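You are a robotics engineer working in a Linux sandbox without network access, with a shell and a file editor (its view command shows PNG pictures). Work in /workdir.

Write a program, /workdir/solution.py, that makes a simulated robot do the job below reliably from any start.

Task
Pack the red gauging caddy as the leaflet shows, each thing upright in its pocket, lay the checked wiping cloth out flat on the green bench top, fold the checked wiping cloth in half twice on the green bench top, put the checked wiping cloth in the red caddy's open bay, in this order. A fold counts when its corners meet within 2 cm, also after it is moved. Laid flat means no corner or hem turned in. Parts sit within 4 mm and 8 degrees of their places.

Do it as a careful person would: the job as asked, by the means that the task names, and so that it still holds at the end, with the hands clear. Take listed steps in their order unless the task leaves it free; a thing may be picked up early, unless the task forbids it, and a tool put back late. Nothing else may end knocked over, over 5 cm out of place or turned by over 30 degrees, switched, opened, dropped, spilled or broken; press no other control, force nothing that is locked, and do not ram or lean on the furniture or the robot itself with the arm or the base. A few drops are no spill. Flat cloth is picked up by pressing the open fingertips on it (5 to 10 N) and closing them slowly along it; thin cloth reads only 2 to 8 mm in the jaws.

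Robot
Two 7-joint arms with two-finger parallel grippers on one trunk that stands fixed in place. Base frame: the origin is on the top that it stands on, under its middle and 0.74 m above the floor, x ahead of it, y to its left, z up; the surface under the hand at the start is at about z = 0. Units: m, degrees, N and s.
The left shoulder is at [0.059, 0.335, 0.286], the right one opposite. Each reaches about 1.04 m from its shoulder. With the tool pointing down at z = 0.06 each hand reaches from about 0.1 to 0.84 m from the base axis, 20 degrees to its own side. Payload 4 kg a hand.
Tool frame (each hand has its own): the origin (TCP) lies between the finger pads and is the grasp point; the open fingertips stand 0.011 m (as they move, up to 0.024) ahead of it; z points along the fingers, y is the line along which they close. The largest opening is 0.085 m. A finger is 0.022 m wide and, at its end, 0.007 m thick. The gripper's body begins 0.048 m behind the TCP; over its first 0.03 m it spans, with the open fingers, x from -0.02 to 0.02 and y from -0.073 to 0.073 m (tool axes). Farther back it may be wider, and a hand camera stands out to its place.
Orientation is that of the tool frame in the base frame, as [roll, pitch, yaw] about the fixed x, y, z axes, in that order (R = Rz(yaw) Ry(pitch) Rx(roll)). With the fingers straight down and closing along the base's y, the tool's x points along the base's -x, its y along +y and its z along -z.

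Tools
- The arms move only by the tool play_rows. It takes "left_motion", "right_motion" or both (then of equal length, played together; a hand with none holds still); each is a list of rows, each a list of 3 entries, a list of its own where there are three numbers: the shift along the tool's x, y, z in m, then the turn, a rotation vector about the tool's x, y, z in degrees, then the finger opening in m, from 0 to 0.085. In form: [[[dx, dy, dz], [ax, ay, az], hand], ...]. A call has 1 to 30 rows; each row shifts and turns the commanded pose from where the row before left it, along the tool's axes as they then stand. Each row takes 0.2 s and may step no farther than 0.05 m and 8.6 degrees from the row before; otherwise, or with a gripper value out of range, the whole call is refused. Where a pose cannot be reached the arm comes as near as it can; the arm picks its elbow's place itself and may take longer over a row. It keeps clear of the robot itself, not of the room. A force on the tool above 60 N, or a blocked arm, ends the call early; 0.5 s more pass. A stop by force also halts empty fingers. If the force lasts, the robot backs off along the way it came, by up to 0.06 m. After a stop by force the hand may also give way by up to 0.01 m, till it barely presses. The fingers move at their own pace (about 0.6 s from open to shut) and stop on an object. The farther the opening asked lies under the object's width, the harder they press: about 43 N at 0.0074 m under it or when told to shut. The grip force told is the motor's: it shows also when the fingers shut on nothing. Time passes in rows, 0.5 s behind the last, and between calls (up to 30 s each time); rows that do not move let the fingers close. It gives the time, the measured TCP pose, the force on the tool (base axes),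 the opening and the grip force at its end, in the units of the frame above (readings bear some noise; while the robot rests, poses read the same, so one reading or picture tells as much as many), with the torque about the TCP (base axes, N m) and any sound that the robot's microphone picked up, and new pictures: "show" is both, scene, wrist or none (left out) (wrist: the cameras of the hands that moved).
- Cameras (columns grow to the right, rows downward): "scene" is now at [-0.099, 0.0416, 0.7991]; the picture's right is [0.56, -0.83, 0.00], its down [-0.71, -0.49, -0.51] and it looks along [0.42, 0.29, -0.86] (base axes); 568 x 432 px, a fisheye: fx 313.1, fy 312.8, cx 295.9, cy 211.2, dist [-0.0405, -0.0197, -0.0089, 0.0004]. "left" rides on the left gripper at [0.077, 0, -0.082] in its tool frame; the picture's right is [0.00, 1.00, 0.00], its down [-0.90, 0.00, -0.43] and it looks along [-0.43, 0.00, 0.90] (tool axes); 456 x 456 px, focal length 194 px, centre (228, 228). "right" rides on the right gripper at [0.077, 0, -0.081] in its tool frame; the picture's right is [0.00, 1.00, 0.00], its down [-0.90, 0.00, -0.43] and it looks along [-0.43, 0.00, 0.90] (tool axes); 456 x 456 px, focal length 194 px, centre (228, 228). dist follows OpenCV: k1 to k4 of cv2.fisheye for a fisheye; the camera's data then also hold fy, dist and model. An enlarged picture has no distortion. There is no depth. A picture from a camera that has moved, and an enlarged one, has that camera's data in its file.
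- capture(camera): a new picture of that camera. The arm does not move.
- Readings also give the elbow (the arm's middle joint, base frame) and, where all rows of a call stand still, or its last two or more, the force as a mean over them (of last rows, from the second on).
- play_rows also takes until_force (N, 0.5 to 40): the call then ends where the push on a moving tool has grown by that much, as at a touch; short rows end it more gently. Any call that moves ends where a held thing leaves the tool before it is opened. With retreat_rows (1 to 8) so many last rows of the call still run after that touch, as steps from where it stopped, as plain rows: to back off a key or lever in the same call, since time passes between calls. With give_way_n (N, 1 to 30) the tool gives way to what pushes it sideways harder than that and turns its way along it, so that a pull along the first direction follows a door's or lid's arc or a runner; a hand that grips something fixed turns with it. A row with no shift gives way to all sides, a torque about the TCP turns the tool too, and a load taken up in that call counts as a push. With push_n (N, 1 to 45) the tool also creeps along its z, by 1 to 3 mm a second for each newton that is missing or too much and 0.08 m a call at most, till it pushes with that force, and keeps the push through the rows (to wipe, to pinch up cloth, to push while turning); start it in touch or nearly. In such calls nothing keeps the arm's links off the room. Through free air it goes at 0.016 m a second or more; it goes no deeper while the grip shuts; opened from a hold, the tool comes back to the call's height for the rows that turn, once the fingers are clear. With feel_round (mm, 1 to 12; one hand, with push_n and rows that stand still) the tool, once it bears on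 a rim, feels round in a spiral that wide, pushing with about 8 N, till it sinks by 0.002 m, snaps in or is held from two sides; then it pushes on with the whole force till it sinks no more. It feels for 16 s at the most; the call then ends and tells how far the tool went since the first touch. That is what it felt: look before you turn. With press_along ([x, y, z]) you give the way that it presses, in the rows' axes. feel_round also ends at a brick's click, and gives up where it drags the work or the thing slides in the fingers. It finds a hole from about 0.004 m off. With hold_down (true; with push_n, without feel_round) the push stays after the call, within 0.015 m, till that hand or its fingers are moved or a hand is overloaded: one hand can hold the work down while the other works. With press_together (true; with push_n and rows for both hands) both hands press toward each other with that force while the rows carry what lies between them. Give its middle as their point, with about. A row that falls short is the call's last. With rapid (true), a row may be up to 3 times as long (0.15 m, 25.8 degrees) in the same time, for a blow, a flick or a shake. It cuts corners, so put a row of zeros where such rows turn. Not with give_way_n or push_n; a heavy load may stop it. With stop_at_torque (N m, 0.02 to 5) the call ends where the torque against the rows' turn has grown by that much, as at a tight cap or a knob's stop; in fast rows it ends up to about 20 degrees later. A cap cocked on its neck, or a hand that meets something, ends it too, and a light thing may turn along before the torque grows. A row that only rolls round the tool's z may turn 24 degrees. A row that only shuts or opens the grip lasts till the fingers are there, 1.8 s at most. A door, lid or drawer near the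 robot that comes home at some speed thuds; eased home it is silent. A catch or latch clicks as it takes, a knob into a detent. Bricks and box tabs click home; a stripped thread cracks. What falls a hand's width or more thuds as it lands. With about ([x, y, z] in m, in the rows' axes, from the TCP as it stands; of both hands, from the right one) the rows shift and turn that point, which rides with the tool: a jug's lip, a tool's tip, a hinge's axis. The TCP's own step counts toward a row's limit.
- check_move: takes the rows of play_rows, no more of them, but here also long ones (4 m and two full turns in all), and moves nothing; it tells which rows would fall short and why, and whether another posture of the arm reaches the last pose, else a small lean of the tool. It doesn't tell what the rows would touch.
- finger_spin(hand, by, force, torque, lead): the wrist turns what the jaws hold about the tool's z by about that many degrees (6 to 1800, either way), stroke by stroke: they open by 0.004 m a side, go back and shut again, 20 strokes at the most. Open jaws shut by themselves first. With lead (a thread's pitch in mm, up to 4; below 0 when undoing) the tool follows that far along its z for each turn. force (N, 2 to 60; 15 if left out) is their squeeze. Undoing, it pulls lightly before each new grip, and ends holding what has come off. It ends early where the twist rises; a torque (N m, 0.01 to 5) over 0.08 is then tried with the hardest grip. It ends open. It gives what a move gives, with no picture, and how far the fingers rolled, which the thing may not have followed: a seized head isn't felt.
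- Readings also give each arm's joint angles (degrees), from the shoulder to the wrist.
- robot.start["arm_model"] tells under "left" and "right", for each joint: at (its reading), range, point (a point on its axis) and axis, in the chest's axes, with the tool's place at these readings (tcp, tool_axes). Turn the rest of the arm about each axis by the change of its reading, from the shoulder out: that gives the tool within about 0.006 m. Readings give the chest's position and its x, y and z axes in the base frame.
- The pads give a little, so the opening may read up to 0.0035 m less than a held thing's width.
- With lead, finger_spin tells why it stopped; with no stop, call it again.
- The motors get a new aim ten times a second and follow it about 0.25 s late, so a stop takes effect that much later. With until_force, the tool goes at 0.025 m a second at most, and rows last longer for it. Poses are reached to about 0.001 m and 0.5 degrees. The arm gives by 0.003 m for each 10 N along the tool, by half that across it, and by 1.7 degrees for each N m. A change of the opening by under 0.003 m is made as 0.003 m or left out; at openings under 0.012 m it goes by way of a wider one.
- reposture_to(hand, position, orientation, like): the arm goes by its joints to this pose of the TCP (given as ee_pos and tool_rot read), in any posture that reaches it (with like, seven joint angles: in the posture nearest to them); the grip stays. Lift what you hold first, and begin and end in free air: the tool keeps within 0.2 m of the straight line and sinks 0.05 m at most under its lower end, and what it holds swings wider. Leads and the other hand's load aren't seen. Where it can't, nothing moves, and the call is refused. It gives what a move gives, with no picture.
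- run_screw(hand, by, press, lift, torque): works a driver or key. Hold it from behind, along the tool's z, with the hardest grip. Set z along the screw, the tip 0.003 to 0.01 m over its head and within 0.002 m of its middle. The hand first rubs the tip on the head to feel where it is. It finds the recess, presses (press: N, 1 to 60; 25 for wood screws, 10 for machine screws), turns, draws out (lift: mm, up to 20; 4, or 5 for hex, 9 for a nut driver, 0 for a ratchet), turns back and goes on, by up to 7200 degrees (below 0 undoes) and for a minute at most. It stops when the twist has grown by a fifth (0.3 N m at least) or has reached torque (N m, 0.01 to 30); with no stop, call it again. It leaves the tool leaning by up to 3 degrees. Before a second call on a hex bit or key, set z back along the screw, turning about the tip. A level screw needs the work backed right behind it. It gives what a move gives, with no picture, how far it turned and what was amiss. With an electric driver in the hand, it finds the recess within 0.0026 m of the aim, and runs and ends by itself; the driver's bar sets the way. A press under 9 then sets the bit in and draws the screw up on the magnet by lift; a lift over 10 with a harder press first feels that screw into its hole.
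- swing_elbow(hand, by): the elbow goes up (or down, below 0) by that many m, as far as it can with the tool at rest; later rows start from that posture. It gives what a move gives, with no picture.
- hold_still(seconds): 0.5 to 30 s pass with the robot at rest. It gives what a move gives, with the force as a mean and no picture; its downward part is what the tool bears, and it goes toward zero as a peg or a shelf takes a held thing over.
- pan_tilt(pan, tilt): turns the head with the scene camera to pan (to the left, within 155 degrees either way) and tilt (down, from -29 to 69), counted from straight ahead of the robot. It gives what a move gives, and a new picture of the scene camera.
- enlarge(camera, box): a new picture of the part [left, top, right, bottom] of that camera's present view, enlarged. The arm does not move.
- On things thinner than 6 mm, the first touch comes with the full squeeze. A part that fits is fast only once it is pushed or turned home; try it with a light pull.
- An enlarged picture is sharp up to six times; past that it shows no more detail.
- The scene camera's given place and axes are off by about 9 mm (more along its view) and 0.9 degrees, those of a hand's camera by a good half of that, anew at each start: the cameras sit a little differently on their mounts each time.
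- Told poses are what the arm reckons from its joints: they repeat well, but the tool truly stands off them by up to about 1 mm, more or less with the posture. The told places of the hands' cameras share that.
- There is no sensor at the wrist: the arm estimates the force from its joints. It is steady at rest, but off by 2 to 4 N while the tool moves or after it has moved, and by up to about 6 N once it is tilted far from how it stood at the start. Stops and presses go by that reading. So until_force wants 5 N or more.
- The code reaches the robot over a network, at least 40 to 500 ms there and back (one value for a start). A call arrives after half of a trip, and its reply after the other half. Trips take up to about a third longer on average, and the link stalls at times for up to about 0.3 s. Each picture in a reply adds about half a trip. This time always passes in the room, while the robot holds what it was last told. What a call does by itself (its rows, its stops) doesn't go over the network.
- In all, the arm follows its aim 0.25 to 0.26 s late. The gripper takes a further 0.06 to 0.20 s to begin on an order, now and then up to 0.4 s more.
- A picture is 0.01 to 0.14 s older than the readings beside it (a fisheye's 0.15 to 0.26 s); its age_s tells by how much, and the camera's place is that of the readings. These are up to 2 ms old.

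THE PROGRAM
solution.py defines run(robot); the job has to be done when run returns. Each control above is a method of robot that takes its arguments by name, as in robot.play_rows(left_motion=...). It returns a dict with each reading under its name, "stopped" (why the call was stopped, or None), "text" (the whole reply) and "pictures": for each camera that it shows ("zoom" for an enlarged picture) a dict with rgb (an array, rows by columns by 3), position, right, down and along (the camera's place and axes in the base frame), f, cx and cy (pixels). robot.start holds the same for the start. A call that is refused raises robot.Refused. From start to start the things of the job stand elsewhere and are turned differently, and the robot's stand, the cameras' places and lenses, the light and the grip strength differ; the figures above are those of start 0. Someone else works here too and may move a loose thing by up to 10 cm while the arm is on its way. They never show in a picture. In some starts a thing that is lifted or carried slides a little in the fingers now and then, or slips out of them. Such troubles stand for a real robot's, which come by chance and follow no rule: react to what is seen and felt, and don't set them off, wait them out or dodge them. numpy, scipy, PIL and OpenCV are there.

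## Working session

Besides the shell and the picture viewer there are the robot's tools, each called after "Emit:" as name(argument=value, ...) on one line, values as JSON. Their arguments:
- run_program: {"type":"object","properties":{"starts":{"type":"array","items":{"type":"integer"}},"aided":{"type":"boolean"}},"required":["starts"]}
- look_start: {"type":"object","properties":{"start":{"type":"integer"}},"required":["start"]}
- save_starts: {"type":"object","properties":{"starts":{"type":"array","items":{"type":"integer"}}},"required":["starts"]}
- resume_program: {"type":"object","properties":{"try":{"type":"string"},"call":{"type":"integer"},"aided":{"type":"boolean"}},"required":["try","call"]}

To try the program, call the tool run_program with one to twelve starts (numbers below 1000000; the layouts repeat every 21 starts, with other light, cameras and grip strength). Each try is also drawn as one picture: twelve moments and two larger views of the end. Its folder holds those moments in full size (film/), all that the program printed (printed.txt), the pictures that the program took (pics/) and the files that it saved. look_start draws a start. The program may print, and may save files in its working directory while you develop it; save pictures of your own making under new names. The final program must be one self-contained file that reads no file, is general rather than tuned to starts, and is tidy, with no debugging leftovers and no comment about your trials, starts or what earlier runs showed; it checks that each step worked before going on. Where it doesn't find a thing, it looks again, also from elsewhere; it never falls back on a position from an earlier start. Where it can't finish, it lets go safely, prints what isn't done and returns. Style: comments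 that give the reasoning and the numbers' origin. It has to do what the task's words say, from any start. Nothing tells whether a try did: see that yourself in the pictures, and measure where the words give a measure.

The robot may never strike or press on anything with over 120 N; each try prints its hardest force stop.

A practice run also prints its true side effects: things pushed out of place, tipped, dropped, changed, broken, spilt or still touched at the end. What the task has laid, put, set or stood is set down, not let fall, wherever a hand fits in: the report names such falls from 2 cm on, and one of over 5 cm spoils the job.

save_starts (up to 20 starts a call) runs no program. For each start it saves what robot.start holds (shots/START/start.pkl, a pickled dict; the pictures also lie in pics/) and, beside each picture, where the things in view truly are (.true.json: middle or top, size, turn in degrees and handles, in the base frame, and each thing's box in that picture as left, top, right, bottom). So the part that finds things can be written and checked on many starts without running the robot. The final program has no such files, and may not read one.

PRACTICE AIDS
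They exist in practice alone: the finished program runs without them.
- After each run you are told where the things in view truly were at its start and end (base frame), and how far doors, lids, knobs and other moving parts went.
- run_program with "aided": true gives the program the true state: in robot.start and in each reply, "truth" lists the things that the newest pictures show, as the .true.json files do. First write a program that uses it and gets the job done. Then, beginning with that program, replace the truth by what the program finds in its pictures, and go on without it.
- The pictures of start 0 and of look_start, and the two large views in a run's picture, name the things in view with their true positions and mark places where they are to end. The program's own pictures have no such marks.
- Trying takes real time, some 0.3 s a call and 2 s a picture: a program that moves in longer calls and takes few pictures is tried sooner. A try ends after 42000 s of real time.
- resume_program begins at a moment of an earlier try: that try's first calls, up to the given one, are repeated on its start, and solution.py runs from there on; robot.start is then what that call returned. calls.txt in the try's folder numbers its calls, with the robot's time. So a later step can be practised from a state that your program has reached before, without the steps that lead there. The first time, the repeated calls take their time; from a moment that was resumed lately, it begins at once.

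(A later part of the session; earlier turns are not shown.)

```bash
cd /workdir; cat src/p3.py
```

```text
# ---------------------------------------------------------------- what stands where

# The hand's camera and the middle of its free view, in the tool's axes: the palm
# hides what lies more than 36 degrees from the tool's z.
CAMERA_AT, CAMERA_AIM = np.array([0.077, 0.0, -0.082]), unit([-0.25, 0.0, 1.0])
# The head's pole: its foot and its bracket, as seen from the hands' cameras.
POLE_AXIS = np.array([-0.02, 0.0, 0.0])
POLE_FOOT, POLE_BRACKET = (0.05, 0.05), (0.078, 0.028, 0.135)


def hand_balls(opening):
    """Balls (x, y, z, radius) in the tool's axes that outline the hand."""
    tip, inner = fingertip(opening), opening / 2
    knuckle = 0.03 + 0.365 * opening
    balls = [(0, 0, -0.07, 0.024), (0, 0, -0.105, 0.04), (0.05, 0, -0.11, 0.025), (0.085, 0, -0.092, 0.03)]
    balls += [(0, 0, -back, 0.048) for back in (0.14, 0.18, 0.22, 0.265, 0.31)]
    for side in (-1, 1):
        for back, thick in ((0, 0.008), (0.012, 0.014), (0.024, 0.014), (0.036, 0.016)):
            balls += [(x, side * y, tip - back, 0) for x in (-0.011, 0, 0.011) for y in (inner, inner + thick)]
        for back in (0.05, 0.065, 0.08):
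            balls += [(x, side * knuckle, tip - back, 0.012) for x in (-0.004, 0.004)]
            balls += [(x, side * knuckle / 2, tip - back - 0.005, 0.012) for x in (-0.008, 0.008)]
    return np.array(balls)


def crowding(hand, point):
    """How far the straight arm to a point comes within 0.15 of the head's pole."""
    start, line = flat(SHOULDER[hand]), flat(point - SHOULDER[hand])
    nearest = start + line * np.clip((POLE_AXIS - start) @ line / (line @ line), 0, 1)
    return max(0.0, 0.15 - length(nearest - POLE_AXIS))


def outside(*gaps):
    """The distance to a box-like body, from the gaps to it along its axes."""
    gaps = np.array(gaps)
    return np.linalg.norm(np.maximum(gaps, 0), axis=0) + np.minimum(gaps.max(0), 0)


def cylinder_gap(points, at, radius, top):
    return outside(np.linalg.norm((points - at)[..., :2], axis=-1) - radius, points[..., 2] - at[2] - top)


def box_gap(points, place, half_x, half_y, top):
    x, y, z = np.moveaxis(place.local(points), -1, 0)
    return outside(abs(x) - half_x, abs(y) - half_y, z - top)


@dataclass(eq=False)
class Thing:
    kind: Kind
    place: Place
    packed: bool = False

    def gap(self, points):
        if not self.kind.round:
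            return box_gap(points, self.place, *abs(self.kind.body).max(0))
        return np.min([cylinder_gap(points, self.place.at, *tier) for tier in self.kind.tiers], 0)


class Room:
    """What the robot has found so far, and how near a hand would come to it."""

    def __init__(self, bench, caddy, leaflet):
        self.bench, self.caddy, self.leaflet = bench, caddy, leaflet
        self.holder = None
        self.things = []

    def move_caddy(self, caddy):
        for thing in self.things:
            if thing.packed:
                thing.place = Place(caddy.world(self.caddy.local(thing.place.at)), caddy.yaw)
        self.caddy = caddy

    def leaflet_gap(self, points):
        x, y, z = np.moveaxis(self.leaflet.local(points), -1, 0)
        (front, _), (ridge, top), (back, _) = LEAFLET_SIDE
        normal = unit([top, front - ridge])
        side = np.max([(y - front) * normal[0] + z * normal[1], back - y, z - top], 0)
        return outside(abs(x) - LEAFLET_HALF, side)

    def caddy_gap(self, points, in_bay=False):
        """The caddy counts as solid, and from within its bay all round it does, so
        that the jaws never get astride one of its thin walls."""
        if in_bay:
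            bay = Place(self.caddy.world(BAY_MIDDLE), self.caddy.yaw)
            return np.maximum(points[..., 2] - CADDY_SIZE[2], -box_gap(points, bay, BAY_HALF, BAY_HALF, 1.0))
        return box_gap(points, self.caddy, CADDY_SIZE[0] / 2, CADDY_SIZE[1] / 2, CADDY_SIZE[2])

    def floor(self, point):
        """The height of what a thing rests on at that point."""
        if self.holder is not None and length(flat(point) - self.holder) < HOLDER_RADIUS:
            return HOLDER_FLOOR
        x, y, _ = self.caddy.local(point)
        if abs(x) > CADDY_SIZE[0] / 2 or abs(y) > CADDY_SIZE[1] / 2:
            return 0.0
        return BAY_FLOOR if y > BAY_MIDDLE[1] - BAY_HALF else BLOCK_TOP

    def gaps(self, points, but=None, caddy=True, floor=-1.0):
        """Each point's distance to the nearest thing other than `but`. Fingertips and loads
        are meant to go down to the height `floor`, so their nearness to that does not count."""
        points = np.maximum(points, [-np.inf, -np.inf, floor + 0.012])
        origin = Place(np.zeros(3))
        gaps = [points[..., 2], points @ self.bench.v - self.bench.wall, self.leaflet_gap(points),
                cylinder_gap(points, origin.at, *POLE_FOOT), box_gap(points, origin, *POLE_BRACKET),
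                cylinder_gap(points, POLE_AXIS, 0.03, 0.8)]
        gaps += [cylinder_gap(points, flat(SHOULDER[hand]), 0.052, 0.35) for hand in HANDS]
        gaps += [thing.gap(points) for thing in self.things if thing is not but]
        if caddy:
            gaps.append(self.caddy_gap(points, in_bay=floor == BAY_FLOOR))
        if self.holder is not None:
            gaps.append(cylinder_gap(points, self.holder, HOLDER_RADIUS, HOLDER_HEIGHT))
        return np.min(gaps, 0)

    def clearance(self, points, rots, balls, **options):
        """The least gap of these balls, for each of the tool's poses."""
        middles = np.asarray(points)[:, None] + balls[:, :3] @ np.swapaxes(rots, 1, 2)
        return (self.gaps(middles, **options) - balls[:, 3]).min(1)

    def route(self, hand, start, goal, balls, but=None):
        """A way from one pose to another: up, round the arm's base in an arc, and
        down. The arc is raised, or bent in or out, and the hand is turned early or
        late, by as little as a clearance of 0.02 asks."""
        (point, rot), (end, end_rot) = start, goal
        (heading, lean), (end_heading, end_lean) = heading_and_lean(rot), heading_and_lean(end_rot)
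        first, last = flat(point - SHOULDER[hand]), flat(end - SHOULDER[hand])
        turns = wrist_turn(hand, point, heading), wrist_turn(hand, end, end_heading)
        share = np.linspace(0, 1, 3 + int(max(length(last - first) / 0.03, abs(turns[1] - turns[0]) / 20)))
        angles = bearing(first) + wrap(bearing(last) - bearing(first)) * share
        radii = np.interp(share, (0, 1), (length(first), length(last)))
        slope = np.interp(share, (0, 1), (point[2], end[2]))
        rots = {pace: np.array([attitude(angle + np.interp(part, (0, 1), turns), lean + (end_lean - lean) * part)
                                for angle, part in zip(angles, np.interp(share, pace, (0, 1)))])
                for pace in ((0, 1), (0, 0.6), (0.4, 1))}
        ends = self.clearance([point, end], np.array([rot, end_rot]), balls, but=but)
        wanted, best = min(0.02, ends.min() - 0.002), (-np.inf, None)
        heights = np.arange(min(point[2], end[2], 0.55), 0.56, 0.025)
        options = itertools.product(heights, (0, 0.05, -0.05, 0.1, -0.1), rots)
        for height, bend, pace in sorted(options, key=lambda o: o[0] + abs(o[1]) + 0.02 * (o[2] != (0, 1))):
            points = flat(SHOULDER[hand]) + towards(angles).T * (radii + bend * np.sin(np.pi * share))[:, None]
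            points[:, 2] = np.maximum(height, slope)
            gap = self.clearance(points, rots[pace], balls, but=but).min()
            wrists = np.linalg.norm(points - rots[pace][:, :, 2] * WRIST_TO_TCP - SHOULDER[hand], axis=1)
            gap -= max(0, WRIST_RANGE[0] - 0.01 - wrists.min(), wrists.max() - WRIST_RANGE[1] - 0.015)
            if gap > best[0]:
                best = (gap, list(zip(points, rots[pace])))
            if gap >= wanted:
                break
        return [(at, turned, None) for at, turned in best[1][:-1:2] + [best[1][-1], goal]]


class Worker:
    """The robot in its room: travelling, parking and finding the rigid things."""

    def __init__(self, rig):
        self.rig = rig
        self.room = None
        self.last_seen = {}  # where each kind of thing was last found

    def travel(self, hand, point, rot, opening=None):
        """Take the empty hand to a pose, clear of everything. Where the arm falls
        short, it starts once more from its parking place, untwisted."""
        rig = self.rig
        opening = rig.asked[hand] if opening is None else opening
        for again in (False, True):
            for _ in range(2):
                way = self.room.route(hand, rig.pose(hand), (point, rot), hand_balls(opening))
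                stop = rig.move(hand, [(at, turned, opening) for at, turned, _ in way])
                if LEFT_THE_TOOL not in (stop or ""):
                    break
            if stop or again or rig.is_at(hand, point, 0.012):
                break
            # On that way the tool may sink by 0.05, and the leaflet is 0.265 high.
            rig.rise(hand, 0.36)
            if rig.pose(hand)[0][2] > 0.32:
                rig.untwist(hand, *self.parking(hand))
        return rig.is_at(hand, point, 0.012)

    def parking(self, hand):
        """Out of the other arm's way and out of the scene camera's view of the things:
        the left hand beyond the bench's edge, the right one high along the wall."""
        angle, radius, height, lean = (15, 0.45, 0.36, 0) if hand == "left" else (0, 0.7, 0.72, 75)
        outward = towards(self.room.bench.yaw + angle)
        return (flat(SHOULDER[hand]) + outward * radius + UP * height,
                attitude(bearing(-outward), -outward * lean))

    def is_parked(self, hand):
        return self.rig.is_at(hand, self.parking(hand)[0], 0.02)

    def park(self, hand):
        point, rot = self.parking(hand)
        if (self.is_parked(hand) or self.travel(hand, point, rot)) and self.rig.is_twisted(hand):
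            self.rig.untwist(hand, point, rot)

    def viewpoint(self, hand, target, distance, turn=180):
        """The pose from which the hand's camera sees a point, that far off."""
        heading, lean = bearing(target - SHOULDER[hand]) + turn, NO_LEAN
        for _ in range(4):
            rot = attitude(heading, lean)
            point = target - rot @ (CAMERA_AT + CAMERA_AIM * distance)
            if in_reach(hand, point, rot):
                break
            lean = lean_to_reach(hand, point) * 1.1
        return point, rot

    def is_safe(self, hand, point, rot):
        """Whether the open hand can be at a pose, with the arm clear of the leaflet."""
        arm = np.linspace(SHOULDER[hand], point - rot[:, 2] * WRIST_TO_TCP, 20)
        return (in_reach(hand, point, rot) and self.room.leaflet_gap(arm).min() > 0.05
                and self.room.clearance([point], rot[None], hand_balls(OPEN))[0] > 0.02)

    def go_to_look(self, hand, point, rot):
        if not self.is_safe(hand, point, rot):
            return False
        self.park(OTHER[hand])
        return self.travel(hand, point, rot, OPEN)

    def find_furniture(self, wide):
        """The bench, the caddy and the leaflet in a picture of the scene camera."""
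        bench = find_bench(wide)
        if bench is None:
            return None
        view = TopView(wide, bench.corners().mean(0), 0.8, 0.0025)
        caddy, leaflet = find_caddy(view), find_leaflet(view, bench)
        return Room(bench, caddy, leaflet) if caddy and leaflet else None

    def get_bearings(self):
        """Clear the view, find the furniture, and calibrate all three cameras."""
        rig = self.rig
        bench = find_bench(rig.picture("scene", rig.last["pictures"]["scene"]))
        if bench is None:
            bench = find_bench(self.turn_head(20))
        if bench is None:
            raise GiveUp("the green bench top was not found")
        # Nothing else is known yet, so the hands pass well above the leaflet's 0.265.
        self.room = Room(bench, None, None)
        for hand in HANDS:
            rig.rise(hand, 0.34)
            rig.move(hand, [(*self.parking(hand), OPEN)])
        for pan in (20, 45, 0, 70):
            wide = self.turn_head(pan)
            self.room = self.find_furniture(wide)
            if self.room:
                break
        else:
            raise GiveUp("the caddy or the leaflet was not found")
        around = self.room.caddy.world(BLOCK_MIDDLE + patch((-0.13, 0.13), (-0.11, 0.11), 0, 2))
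        close = rig.look_closely("scene", wide, around)
        for hand in ("right", "left"):
            self.park(OTHER[hand])
            self.calibrate_hand(hand)
        # Scatter of the scene camera's mount, as the robot's data sheet gives it.
        rig.mount["scene"], _, _ = calibrate([close], self.room.caddy, [0.006, 0.006] + [0.012] * 4, True)
        wide.correct(rig.mount["scene"])
        better = self.find_furniture(wide)
        if better:
            self.room.bench, self.room.leaflet = better.bench, better.leaflet

    def turn_head(self, pan):
        self.rig.last = self.rig.robot.pan_tilt(pan=pan, tilt=69)
        return self.rig.look("scene")

    def calibrate_hand(self, hand):
        """Two near views from opposite sides fix the camera's offset; a farther
        one parts its shift from its tilt."""
        rig, room = self.rig, self.room
        for extra in (0, 30):
            pictures = []
            for turn, distance in ((255, 0.245), (165, 0.34), (75, 0.245)):
                middle = room.caddy.world(BLOCK_MIDDLE)
                self.travel(hand, *self.viewpoint(hand, middle, distance, turn + extra), OPEN)
                around = room.caddy.world(BLOCK_MIDDLE + patch((-0.11, 0.11), (-0.085, 0.085), 0, 2))
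                pictures.append(rig.look_closely(hand, rig.look(hand), around))
            error, caddy, agreeing = calibrate(pictures, room.caddy, [0.004, 0.004, 0.008, 0.008, 0.008, 0.008])
            if agreeing > 0.6:
                # The scene camera saw the leaflet with much the same error as the caddy.
                room.leaflet = room.leaflet.moved((caddy.at - room.caddy.at)[:2])
                rig.mount[hand], room.caddy = error, caddy
                return
        raise GiveUp("the caddy's pockets were not found")

    def spot(self, view, kind, foot):
        """Where things of this kind seem to rest at about that height, and how well each
        fits. What shows in line with the leaflet is one of the pictures printed on it."""
        room = self.room
        for place, share in sightings(view, kind, foot):
            floor = room.floor(place.at)
            if kind is THERMOMETER and foot == HOLDER_FLOOR:
                # Other things are white too; only this one rises from a black holder.
                holder = place.world(rings((0.017, 0.02), (0.017, HOLDER_HEIGHT - HOLDER_FLOOR)))
                share *= ((view.read(view.light, holder) < -0.5).mean() > 0.6
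                          and view.read(view.bench(), place.world(rings((0.04, 0.02)))).mean() > 0.15)
            sight = np.linspace(view.eye, place.world(kind.painted).mean(0), 80)
< truncated lines 295-623 >
...m.caddy.world(BLOCK_MIDDLE + patch((-0.1, 0.1), (-0.08, 0.08), 0, 2))
        filled = sum(thing.packed for thing in room.things)
        caddy, agreeing = locate_caddy(rig.look_closely(hand, rig.look(hand), around), room.caddy, filled, span)
        # One picture is good to about 0.0015, so a smaller shift is no news.
        if agreeing > 0.25 and length(caddy.world(BLOCK_MIDDLE) - room.caddy.world(BLOCK_MIDDLE)) > 0.002:
            room.move_caddy(caddy)
        return agreeing > 0.25

    def find_again(self, doubtful=None):
        """After a mishap: the caddy and every loose thing, afresh."""
        room = self.room
        for hand in HANDS:
            self.park(hand)
        room.things = [thing for thing in room.things if thing is not doubtful]
        caddy = find_caddy(TopView(self.rig.look("scene"), room.caddy.at, 0.4, 0.0025))
        if caddy and length(caddy.world(BLOCK_MIDDLE) - room.caddy.world(BLOCK_MIDDLE)) > 0.015:
            room.move_caddy(caddy)
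            self.travel("left", *self.viewpoint("left", caddy.world(BLOCK_MIDDLE), 0.27), OPEN)
            self.see_caddy("left", 0.03)
        self.survey()

    def put_in(self, grip, step):
        """Lower the thing until it bears. The pockets have under 0.0005 of play, so
        where it lands on the rim the hand feels for the hole."""
        rig, hand = self.rig, grip.hand
        point, rot = grip.pose(self.seat(step), grip.putting)
        depth = BLOCK_TOP - POCKET_FLOOR

        def is_in():
            return rig.pose(hand)[0][2] - point[2] < depth / 2

        rig.move(hand, [(point + UP * (depth + 0.02), rot, None)], step=0.025)
        rig.move(hand, [(point - UP * 0.005, rot, None)], step=0.02, until_force=6.0)
        for spiral in (4, 8):
            if not is_in() and self.holds(grip):
                rig.jaws(hand, [rig.asked[hand]] * 3, push_n=12, feel_round=spiral,
                         press_along=(rot.T @ -UP).tolist())
        return is_in()

    def let_go(self, grip, kind):
        rig, hand = self.rig, grip.hand
        rig.jaws(hand, [grip.width + 0.008] * 3)
        self.held = None
        point, rot = rig.pose(hand)
        clear = point + UP * (kind.height - grip.tip + 0.015)
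        rig.move(hand, [(clear, rot, None), (clear + UP * 0.05, rot, OPEN)], step=0.025)

    def set_down(self, thing, grip, goal):
        """Set a thing that is still held down at a pose, or else where it was taken,
        and free the hand. A first touch in mid-air is the force reading's drift."""
        rig, hand = self.rig, grip.hand
        for pose in (goal, grip.on(thing)):
            level = pose[0][2]
            if self.holds(grip):
                rig.rise(hand, level + CARRY_HEIGHT)
            if self.carry(thing, grip, pose):
                break
        for _ in range(2):
            point = rig.pose(hand)[0]
            if self.holds(grip) and point[2] > level + 0.005:
                rig.move(hand, [(flat(point) + UP * (level - 0.005), None, None)], step=0.02, until_force=6.0)
        self.let_go(grip, thing.kind.upright)

    def is_seated(self, hand, step):
        """Whether the step's thing shows at its pocket's place, sunk to the floor."""
        rig, kind, seat = self.rig, POCKETS[step][0], self.seat(step)
        close = rig.look_closely(hand, rig.look(hand), seat + rings((0.04, 0.03), (0.03, kind.height)))
        return any(share > 0.55 and length(place.at - seat) < 0.008 for place, share
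                   in sightings(TopView(close, seat, 0.13, 0.0005, BLOCK_TOP), kind, POCKET_FLOOR, BLOCK_TOP))

    def move_thing(self, thing, grip, step, insist):
        """From over the measured thing to its pocket. False where it must be tried anew."""
        if not self.take(thing, grip):
            return False
        if not (self.carry(thing, grip, grip.pose(self.seat(step), grip.putting))
                and (self.see_caddy(grip.hand, 0.015) or insist) and self.put_in(grip, step)):
            self.set_down(thing, grip, grip.on(thing))
            return False
        self.let_go(grip, thing.kind)
        thing.place, thing.packed = Place(self.seat(step), self.room.caddy.yaw), True
        for turn in (180, 100, 260):
            if self.is_seated(grip.hand, step):
                return True
            self.go_to_look(grip.hand, *self.viewpoint(grip.hand, thing.place.at, 0.3, turn))
        # The hand has felt it go in, so it counts as packed unless it turns up elsewhere.
        self.find_again(thing)
        lost = thing.kind in self.missing()
        self.room.things += [thing] * lost
        return lost

    def pickups(self, thing):
        """The grips on a thing that have room, best first, each with whether a quarter turn
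        of the hand then stands it up. For that the hand must lean toward a fallen thing's
        top; the others serve to take it, as it rests, to where there is room."""
        kind, found = thing.kind, []
        (tip, across), size = kind.grips[0], kind.upright.height
        if kind.fallen:
            holds = [(turn, across, shift * size) for turn in (0, 180) for shift in (0, -0.25, 0.2, -0.42)]
            holds += [(turn, size, -0.05 * size) for turn in (90, 270) if size < OPEN - 0.016]
        else:
            holds = [(turn, across, 0) for turn in (range(0, 360, 30) if kind.round else (90, 270))]
        for hand, (turn, width, shift), tilt in itertools.product(HANDS, holds, TILTS + (7, -7, 52, -52)):
            rights = kind.fallen and shift == 0 and tilt * towards(turn)[0] > 10
            for slack in (0.008, 0.004):
                grip = Grip(hand, tip, width, slack, tilt, thing.place.yaw + turn, shift=shift)
                gap = self.taking_gaps(thing, grip, [grip.taking])[0]
                if gap > 0.001:
                    grip.merit = (min(gap, 0.012) + slack / 2 - 0.1 * crowding(hand, thing.place.at)
                                  + (0.015 if rights else -0.0001 * abs(tilt) - 0.1 * abs(shift)))
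                    found.append((grip, rights))
                    break
        return sorted(found, key=lambda option: -option[0].merit)

    def free_spots(self, near):
        """Places on the bare bench top with their merit: room all round, and a short way."""
        for hand in HANDS:
            self.park(hand)
        view = TopView(self.rig.look("scene"), near, 0.5, 0.004)
        room_round = ndimage.distance_transform_edt(view.closed(view.bench(), 0.008))[::10, ::10] * view.cell
        spots = [(spot, min(free, 0.09) - 0.1 * length(spot - near))
                 for spot, free in zip(view.grid[::10, ::10].reshape(-1, 3), room_round.ravel())
                 if free > 0.04 and min(length(flat(spot - base)) for base in (POLE_AXIS, *SHOULDER.values())) > 0.17]
        return sorted(spots, key=lambda spot: -spot[1])[:60]

    def landings(self, thing, grip, rights, spots):
        """Up to three poses, each with its spot, that leave a thing standing, or lying
        so that it can be stood up next."""
        kind, hand, found = thing.kind, grip.hand, []
        start = grip.on(thing)
        point, rot = thing.place.local(start[0]), yawed(-thing.place.yaw) @ start[1]
        if rights:
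            point, rot = (point - kind.foot) @ kind.turn, kind.turn.T @ rot
        for (spot, merit), yaw in itertools.product(spots, range(0, 360, 30)):
            at, turned = spot + yawed(yaw) @ point, yawed(yaw) @ rot
            twist = abs(wrist_turn(hand, at, heading_and_lean(turned)[0]) - 180)
            if twist < (100 if rights else 140) and all(in_reach(hand, at + UP * up, turned) for up in (0, CARRY_HEIGHT)):
                found.append((merit - 0.0002 * twist - 0.5 * crowding(hand, at), (at, turned), Place(spot, yaw)))
        balls, following = grip.loaded_balls(thing), Grip(hand, *kind.grips[0], 0.008, -15)

        def has_room(goal, place):
            if self.room.clearance([goal[0]], goal[1][None], np.vstack([balls, hand_balls(OPEN)]), but=thing, floor=0) < 0.008:
                return False
            if kind.fallen and not rights and self.taking_gaps(Thing(kind, place), following, [place.yaw + 180]) < 0.008:
                return False
            way = self.carrying(thing, grip, (start[0] + UP * CARRY_HEIGHT, start[1]), goal)
            points, rots = (np.array([station[part] for station in way]) for part in (0, 1))
            # With the hand nearly level, the elbow swings out sideways by 0.16 more than the wrist.
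            from_wall = (points[-1] - rots[-1][:, 2] * WRIST_TO_TCP) @ self.room.bench.v - self.room.bench.wall
            return from_wall > 0.16 * rights and self.room.clearance(points, rots, balls, but=thing).min() > 0.002

        found.sort(key=lambda landing: -landing[0])
        return itertools.islice(((goal, place.at) for _, goal, place in found[:120:2] if has_room(goal, place)), 3)

    def relocate(self, thing, grip, goal, spot):
        """Take a thing to a free spot. False where it was not found there afterwards."""
        (lookout, _, _), rot = grip.approach(thing, grip.taking)
        taken = self.travel(grip.hand, lookout, rot, OPEN) and self.take(thing, grip)
        if taken:
            self.set_down(thing, grip, goal)
        self.park(grip.hand)
        self.room.things.remove(thing)
        return taken and self.examine(thing.kind.upright, spot)

    def nudge(self, thing):
        """Push a fallen thing 0.05 by one end with the shut fingers, lengthwise and a
        little aside: beside a wall that end then swings out. False if there is no room."""
        rig, room, place, options = self.rig, self.room, thing.place, []
        beside = dict(but=thing, floor=place.at[2])
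        for end, aside in itertools.product((1, -1), (35, -35, 0)):
            along, (rear, front) = towards(place.yaw) * end, np.percentile(thing.kind.body[:, 0] * end, (0, 100))
            # A finger is wider than the thinnest things, so it keeps 0.007 to the free side.
            start = place.at + along * (rear - 0.018) + left_of(along) * 0.007 * np.sign(aside) + UP * 0.004
            push = towards(bearing(along) + aside) * 0.06
            ahead = room.gaps(place.at + np.outer(front + np.array([0.02, 0.04]), along), **beside).min()
            gain = room.gaps(start + push + UP * 0.03, **beside)
            for hand, turn, tilt in itertools.product(HANDS, (90, 270), (0, 7, -7, 15, -15, 28, -28)):
                rot = attitude(place.yaw + turn, towards(place.yaw + turn) * tilt)
                way = [(fingers_at(tip, rot), rot, 0.0)
                       for tip in (start + UP * 0.13, start + UP * 0.03, start, start + push / 2, start + push)]
                gap = room.clearance([at for at, _, _ in way], np.array([rot] * len(way)), hand_balls(0), **beside).min()
                if gap > 0.001 and 30 < wrist_turn(hand, start, place.yaw + turn) < 330 and all(
                        in_reach(hand, at, rot) for at, _, _ in way):
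                    options.append((min(gap, 0.006) + min(ahead, 0.005) + 0.5 * gain - 0.0001 * abs(tilt)
                                    - 0.1 * crowding(hand, start), hand, way))
        for _, hand, way in sorted(options, key=lambda option: -option[0])[:4]:
            self.make_room_for(hand)
            if self.travel(hand, *way[0]) and rig.can_follow(hand, way):
                rig.move(hand, way[1:2])
                rig.move(hand, way[2:3], step=0.02, until_force=6.0)
                if rig.is_at(hand, way[2][0], 0.004):
                    rig.move(hand, way[3:], step=0.02, until_force=8.0)
                point = rig.pose(hand)[0]
                rig.move(hand, [(point + unit(way[2][0] - way[4][0]) * 0.005, None, None)])
                rig.rise(hand, way[0][0][2])
                return True
        return False

    def make_way(self, thing, failed):
        """Stand a fallen thing up on a free spot, or take a hemmed-in one there as it is.
        Where the fingers cannot get round it, its neighbours go first, or it is nudged."""
        spots, body = self.free_spots(thing.place.at), thing.place.world(thing.kind.body)
        near = [other for other in self.room.things if not other.packed and other.gap(body).min() < 0.03
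                and (other is thing or other.place.at[2] != HOLDER_FLOOR)]
        for other in sorted(near, key=lambda other: length(other.place.at - thing.place.at)):
            for grip, rights in self.pickups(other)[:30]:
                for goal, spot in () if any(map(grip.resembles, failed)) else self.landings(other, grip, rights, spots):
                    if self.arm_agrees(other, grip, goal):
                        if not self.relocate(other, grip, goal, spot):
                            failed.append(grip)
                            self.find_again()
                        return
        if not (thing.kind.fallen and self.nudge(thing)):
            raise GiveUp("the %s cannot be reached" % thing.kind.name)
        self.find_again(thing)

    def pack_step(self, step):
        kind, failed, failed_pickups, mishaps, searches = POCKETS[step][0], [], [], 0, 0
        for _ in range(18):
            thing, grip = self.plan(step, failed)
            if thing is None:
                # A standing thing that offers no grip is first looked at afresh.
                failed, awkward = [], [thing for thing in self.room.things if thing.kind.upright is kind
                                       and not thing.packed and (thing.kind.fallen or searches)]
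                searches = 0 if awkward else searches + 1
                if awkward:
                    self.make_way(awkward[0], failed_pickups)
                elif searches < 3:
                    self.find_again()
                else:
                    raise GiveUp("the %s was not found" % kind.name)
                continue
            searches = 0
            (lookout, _, _), rot = grip.approach(thing, grip.taking)
            self.travel(grip.hand, lookout, rot, OPEN)
            planned = thing.place.at
            if not self.confirm(thing, grip):
                # If it has been moved but is still in view, it is known anew by now.
                if thing in self.room.things:
                    failed.append(grip)
                    self.find_again(thing)
            elif length(thing.place.at - planned) < 0.015:
                if (self.taking_gaps(thing, grip, [grip.taking])[0] < 0.001
                        or not self.arm_agrees(thing, grip, grip.pose(self.seat(step), grip.putting))):
                    failed.append(grip)
                elif self.move_thing(thing, grip, step, insist=mishaps > 0):
                    return
                else:
                    mishaps += 1
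                    failed += [grip] * (mishaps > 1)
                    self.find_again(thing)
        raise GiveUp("the %s is not in its pocket" % kind.name)

    def pack(self):
        self.survey(first=True)
        for step in range(len(POCKETS)):
            self.pack_step(step)
```

```bash
cd /workdir; sed -n 294,626p src/p3.py
```

```text
            sight = np.linspace(view.eye, place.world(kind.painted).mean(0), 80)
            if abs(floor - foot) < 0.01 and room.leaflet_gap(sight).min() > -0.005:
                place.at[2] = max(floor, foot)
                yield place, share

    def observe(self, view, least):
        """Bring the loose things up to date from a view. One whose place shows bare
        bench is forgotten, and where two kinds claim a patch the better fit has it."""
        room, bare = self.room, view.bench()
        room.things = [thing for thing in room.things if thing.packed or view.read(
            bare, thing.place.world(thing.kind.painted * [0.6, 0.6, 0.95])).mean() < 0.85]
        standing = [thing.kind for thing in room.things if not (thing.packed or thing.kind.fallen)]
        found = [(share, kind, place) for kind in dict.fromkeys(self.missing() + standing)
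                 for place, share in self.spot(view, kind, HOLDER_FLOOR * (kind is THERMOMETER)) if share > least]
        claimed = []
        for _, kind, place in sorted(found, key=lambda sighting: -sighting[0]):
            outline = hull(view.cells(place.world(kind.painted)))
            if any(overlap(outline, other) > 0.25 for other in claimed):
                continue
            claimed.append(outline)
            near = [thing for thing in room.things if length(flat(thing.place.at - place.at)) < 0.025]
            if not near and kind in self.missing():
                room.things.append(Thing(kind, place))
            elif near and near[0].kind is kind:
                near[0].place = place
            else:
                continue
            self.last_seen[kind] = place.at
            if kind is THERMOMETER:
                room.holder = flat(place.at)

    def missing(self):
        kinds = [kind for kind, _, _ in POCKETS]
        for thing in self.room.things:
            kinds.remove(thing.kind.upright)
        return kinds

    def patches(self):
        """The middles of the bench's parts, from the caddy's near side on."""
        bench = self.room.bench
        return [bench.at(self.room.caddy.at @ bench.u + shift, np.interp(share, (0, 1), (bench.wall, bench.edge)))
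                for shift in (-0.25, 0.1, -0.55, 0.45) for share in (0.7, 0.3)]

    def scene_views(self):
        for hand in HANDS:
            self.park(hand)
        wide = self.rig.look("scene")
        for centre in self.patches():
            close = self.rig.look_closely("scene", wide, centre + patch((-0.17, 0.17), (-0.17, 0.17), 0.04, 2))
            yield TopView(close, centre, 0.32, 0.001)

    def hand_views(self):
        for centre, hand in itertools.product(self.patches()[:4], HANDS):
            if length(flat(centre - SHOULDER[hand])) > 0.25 and any(
                    self.go_to_look(hand, *self.viewpoint(hand, centre, distance)) for distance in (0.42, 0.5)):
                yield TopView(self.rig.look(hand), centre, 0.5, 0.001)

    def strays(self, view, kind):
        """Where something of this kind seems to stand or lie, on the bench or on the caddy,
        apart from the known things. Those of much the same colour are blanked out first."""
        view, known = copy.copy(view), ~view.seen
        for thing in self.room.things:
            covered = view.silhouette(thing.place.world(thing.kind.body))
            known = known | covered
            if not kind.colour or thing.kind.colour and abs(wrap(thing.kind.colour[0] - kind.colour[0])) < 20:
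                view.seen = view.seen & ~view.grown(covered, 0.006)
        return [(share, Thing(rest, place)) for rest, foot in itertools.product([kind] + FALLEN[kind], (0.0, BLOCK_TOP))
                for place, share in self.spot(view, rest, foot)
                if share > 0 and known[view.silhouette(place.world(rest.painted))].mean() < 0.6]

    def look_at(self, point, distance, side):
        """A close view of a point from above, past the leaflet, and a little from that
        side or the opposite one. None where no hand can get there safely."""
        options, around = [], point + rings((0.03, 0.02))
        for hand, turn, farther in itertools.product(HANDS, range(60, 301, 30), (0, 0.06, 0.12)):
            back = -towards(bearing(point - SHOULDER[hand]) + turn)
            at, rot = self.viewpoint(hand, point + back * 0.04, distance + farther, turn)
            if self.is_safe(hand, at, rot):
                hidden = np.mean(self.room.leaflet_gap(np.linspace(around, at + rot @ CAMERA_AT, 20)).min(0) < 0)
                merit = (0.01 * abs(back @ side) - 0.03 * hidden - 0.02 * rot[2, 2] - 0.1 * crowding(hand, at)
                         - 0.1 * farther - 0.00002 * abs(turn - 180) + 0.002 * (not self.is_parked(hand)))
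                options.append((merit, hand, at, rot))
        for _, hand, at, rot in sorted(options, key=lambda option: -option[0])[:4]:
            if self.go_to_look(hand, at, rot):
                shown = point + rings((0.3 * distance, 0), (0.03, 0.13))
                return TopView(self.rig.look_closely(hand, self.rig.look(hand), shown), point, 0.2, 0.0005)
        return None

    def examine(self, kind, point):
        """Find a thing near a point and tell how it rests; from afar a lying thing can
        look like a standing one. The second view is from its thinner side."""
        side = NO_LEAN
        for distance, least in ((0.36, 0.45), (0.26, 0.6)):
            view = self.look_at(point, distance, side)
            found = [stray for stray in self.strays(view, kind) if stray[0] > least] if view else []
            if not found:
                return False
            thing = max(found, key=lambda stray: stray[0])[1]
            point = thing.place.at
            side = towards(thing.place.yaw + 90 * np.ptp(thing.kind.body, axis=0)[:2].argmin())
        self.room.things.append(thing)
        self.last_seen[kind] = point
        return True

    def search(self, views):
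        """Examine the patches of each missing thing's colour that fit it best, and lie
        nearest to where it was."""
        for kind in self.missing():
            was, tried = self.last_seen.get(kind, self.patches()[0]), []
            hints = [(share, hint.place.at) for view in views for share, hint in self.strays(view, kind) if share > 0.3]
            for _, point in sorted(hints, key=lambda hint: 0.6 * length(hint[1] - was) - hint[0]):
                if len(tried) < 4 and all(length(point - other) > 0.06 for other in tried):
                    tried.append(point)
                    if self.examine(kind, point):
                        break

    def survey(self, first=False):
        """Find all loose things afresh: by the scene camera, and what it misses by the
        hands' cameras. Later on, whatever is not where it was may have fallen over."""
        room = self.room
        before, room.things = room.things, [thing for thing in room.things if thing.packed]
        for source, least in ((self.scene_views, 0.72), (self.hand_views, 0.62)):
            if self.missing():
                views = []
                for view in source():
                    views.append(view)
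                    self.observe(view, least)
                    if not self.missing():
                        break
                if not first:
                    room.things = [thing for thing in room.things if any(
                        old.kind is thing.kind and length(old.place.at - thing.place.at) < 0.01 for old in before)]
                    self.search(views)
                    before = before + room.things


# ---------------------------------------------------------------- packing

CARRY_HEIGHT = 0.11  # of a carried thing's foot: over all but the thermometer
SQUEEZE = 0.008      # asked under a thing's width: the jaws' full 43 N
TILTS = (0, 15, -15, 28, -28, 40, -40)


@dataclass
class Grip:
    """How a thing is taken and put in. The tool leans the same way at both ends,
    about its closing line, so the pads stay upright and so does the thing."""
    hand: str
    tip: float      # height of the fingertips over the thing's foot
    width: float
    slack: float    # room on each side of the thing on the way down
    tilt: float
    taking: float = 0.0
    putting: float = 0.0
    merit: float = 0.0
    shift: float = 0.0  # of the jaws along a fallen thing

    @property
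    def opening(self):
        return self.width + 2 * self.slack

    def resembles(self, other):
        return ((self.hand, self.tilt, self.shift) == (other.hand, other.tilt, other.shift)
                and abs(wrap(self.taking - other.taking)) < 40)

    def pose(self, foot, heading):
        """The thing's axis crosses the pads' middle line 0.01 from their tips."""
        rot = attitude(heading, towards(heading) * self.tilt)
        height = self.tip - 0.01 * rot[2, 2] + 0.011 * abs(rot[2, 0])
        return foot + UP * height + rot[:, 2] * (0.01 - fingertip(self.width)), rot

    def on(self, thing):
        """The pose in which the thing is taken."""
        return self.pose(thing.place.world([self.shift, 0, 0]), self.taking)

    def approach(self, thing, heading):
        """The TCP's places for the last look, just over the thing, and at the grip."""
        point, rot = self.pose(thing.place.world([self.shift, 0, 0]), heading)
        over = point + UP * (thing.kind.height + 0.01 - self.tip)
        back = (max(0.125, thing.kind.height + 0.045) - self.tip) / rot[2, 2]
        return [point + rot[:, 2] * back, over, point], rot

    def loaded_balls(self, thing):
        """The hand's balls with those of the thing that it holds."""
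        point, rot = self.on(thing)
        load = (thing.place.world(thing.kind.body) - point) @ rot
        return np.vstack([hand_balls(self.width), np.column_stack([load, np.zeros(len(load))])])


class Packer(Worker):
    """Puts the things into their pockets, in the leaflet's order."""

    held = None  # the thing that is in a hand, and the grip on it

    def seat(self, step):
        """Where the foot of that step's thing belongs."""
        return self.room.caddy.world(flat(POCKETS[step][1]) + UP * POCKET_FLOOR)

    def rate(self, grip, headings, stations, balls, **options):
        """The clearance at each heading, or -1 where the arm cannot follow."""
        ways = [stations(heading) for heading in headings]
        rots = np.array([rot for _, rot in ways])
        gaps = np.min([self.room.clearance(points, rots, balls, **options)
                       for points in zip(*[points for points, _ in ways])], 0)
        fine = [all(in_reach(grip.hand, point, rot) and 30 < wrist_turn(grip.hand, point, heading) < 330
                    for point in points) for (points, rot), heading in zip(ways, headings)]
        return np.where(fine, gaps, -1.0)

    def taking_gaps(self, thing, grip, headings):
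        return self.rate(grip, headings, lambda heading: grip.approach(thing, heading),
                         hand_balls(grip.opening), but=thing, floor=thing.place.at[2])

    def grips(self, thing, step):
        """The ways to move a thing to its pocket. Clearance counts up to 0.012;
        beyond that an upright hand, a free arm and short moves decide."""
        kind, seat, found = thing.kind, self.seat(step), []
        for hand, (rank, (tip, width)), tilt in itertools.product(HANDS, enumerate(kind.grips), TILTS):
            grip = Grip(hand, tip, width, 0.004, tilt)
            takes = puts = np.arange(0.0, 360.0, 15.0)
            if not kind.round:
                square = np.array([90, 270] if width < SLOT_LENGTH / 2 else [0, 180])
                takes, puts = thing.place.yaw + square, self.room.caddy.yaw + square

            def lowering(heading):
                point, rot = grip.pose(seat, heading)
                return [point + UP * CARRY_HEIGHT, point], rot

            # The fingertips end just over the block by design, so it is left out.
            put = self.rate(grip, puts, lowering, hand_balls(grip.opening), but=thing, caddy=False)
            turns = [np.array([wrist_turn(hand, at, heading) for heading in headings])
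                     for at, headings in ((thing.place.at, takes), (seat, puts))]
            cost = (0.002 * rank + 0.0001 * abs(tilt) + 0.002 * self.is_parked(hand) + 0.1 * crowding(hand, thing.place.at)
                    + 0.00001 * (abs(turns[0][:, None] - turns[1][None]) + abs(turns[0][:, None] - 180)))
            for slack in (0.007, 0.004) if put.max() > 0 else ():
                gaps = np.minimum(self.taking_gaps(thing, Grip(hand, tip, width, slack, tilt), takes)[:, None], put)
                merit = np.where(gaps > 0.001, np.minimum(gaps, 0.012) + slack / 2 - cost, -1)
                for _ in range(2):
                    i, j = np.unravel_index(merit.argmax(), merit.shape)
                    if merit[i, j] > -1:
                        found.append(Grip(hand, tip, width, slack, tilt, takes[i], puts[j], merit[i, j]))
                    merit[abs(wrap(takes - takes[i])) < 50] = -1
        return found

    def carrying(self, thing, grip, start, goal):
        """The way from a pose to where the held thing hangs over its goal."""
        over = (goal[0] + UP * CARRY_HEIGHT, goal[1])
        return self.room.route(grip.hand, start, over, grip.loaded_balls(thing), but=thing)

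    def arm_agrees(self, thing, grip, goal):
        """Whether the robot confirms the whole move, with 0.012 to spare toward its trunk."""
        rig = self.rig
        points, rot = grip.approach(thing, grip.taking)
        lifted = points[-1] + UP * CARRY_HEIGHT
        way = self.room.route(grip.hand, rig.pose(grip.hand), (points[0], rot), hand_balls(OPEN))[::2]
        way += [(point, rot, None) for point in points + [lifted + unit(flat(POLE_AXIS - lifted)) * 0.012]]
        way += self.carrying(thing, grip, (lifted, rot), goal)[::2]
        return rig.can_follow(grip.hand, way + [(*goal, None)])

    def make_room_for(self, hand):
        self.park(OTHER[hand])
        if self.rig.is_twisted(hand):
            self.park(hand)

    def plan(self, step, failed):
        """The thing and the best grip for a step, unlike those that have failed."""
        options = [(thing, grip) for thing in self.room.things
                   if thing.kind is POCKETS[step][0] and not thing.packed for grip in self.grips(thing, step)]
        options.sort(key=lambda option: -option[1].merit)
        refused = list(failed)
        for hand in dict.fromkeys(grip.hand for _, grip in options):
            self.make_room_for(hand)
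            for thing, grip in options:
                if grip.hand == hand and not any(map(grip.resembles, refused)):
                    if self.arm_agrees(thing, grip, grip.pose(self.seat(step), grip.putting)):
                        return thing, grip
                    refused.append(grip)
        return None, None

    def confirm(self, thing, grip):
        """Look down from the hand: update the things around, and measure this one."""
        rig = self.rig
        wide = rig.look(grip.hand)
        view = TopView(wide, thing.place.at, 0.22, 0.001)
        self.observe(view, 0.8)
        if thing in self.room.things:
            close = rig.look_closely(grip.hand, wide, thing.place.world(rings((0.04, 0), (0.03, thing.kind.height))))
            middle = view.points(view.cells(thing.place.at + UP * thing.kind.height * 0.7))
            for place, share in self.spot(TopView(close, middle, 0.11, 0.0004), thing.kind, thing.place.at[2]):
                if share > 0.68 and length(place.at - thing.place.at) < 0.02:
                    thing.place = place
                    if not thing.kind.round:
                        grip.taking += wrap(4 * (place.yaw - grip.taking)) / 4
                    return True
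        return False

    def holds(self, grip):
        """The pads give by up to 0.0035; empty jaws would close by the whole squeeze."""
        return -0.005 < self.rig.width(grip.hand) - grip.width < 0.005

    def take(self, thing, grip):
        rig, hand = self.rig, grip.hand
        (_, over, point), rot = grip.approach(thing, grip.taking)
        rig.move(hand, [(over + UP * 0.01, rot, grip.opening), (over, rot, None), (over, rot, None)])
        rig.move(hand, [(point, rot, None)], step=0.02, until_force=6.0)
        if rig.is_at(hand, point, 0.004):
            rig.jaws(hand, [grip.width + 0.003, grip.width - SQUEEZE, grip.width - SQUEEZE])
            if self.holds(grip):
                self.held = (thing, grip)
                rig.move(hand, [(point + UP * 0.03, rot, None), (point + UP * CARRY_HEIGHT, rot, None)], step=0.025)
                return True
            rig.jaws(hand, [grip.opening] * 3)
        rig.rise(hand, over[2] + 0.03)
        return False

    def carry(self, thing, grip, goal):
        """Bring the held thing over its goal. A slide in the fingers may stop the
        move as a slip does; the jaws' width tells which it was."""
        rig, hand = self.rig, grip.hand
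        for _ in range(3):
            if not self.holds(grip):
                return False
            way = self.carrying(thing, grip, rig.pose(hand), goal)
            if LEFT_THE_TOOL not in (rig.move(hand, way, step=0.04) or ""):
                return self.holds(grip) and rig.is_at(hand, way[-1][0], 0.01) and rig.is_turned(hand, goal[1])
        return False

    def see_caddy(self, hand, span):
        """Measure the caddy's place anew from where the hand is; False if it is not there."""
        rig, room = self.rig, self.room
        around = room.caddy.world(BLOCK_MIDDLE + patch((-0.1, 0.1), (-0.08, 0.08), 0, 2))
        filled = sum(thing.packed for thing in room.things)
        caddy, agreeing = locate_caddy(rig.look_closely(hand, rig.look(hand), around), room.caddy, filled, span)
        # One picture is good to about 0.0015, so a smaller shift is no news.
```

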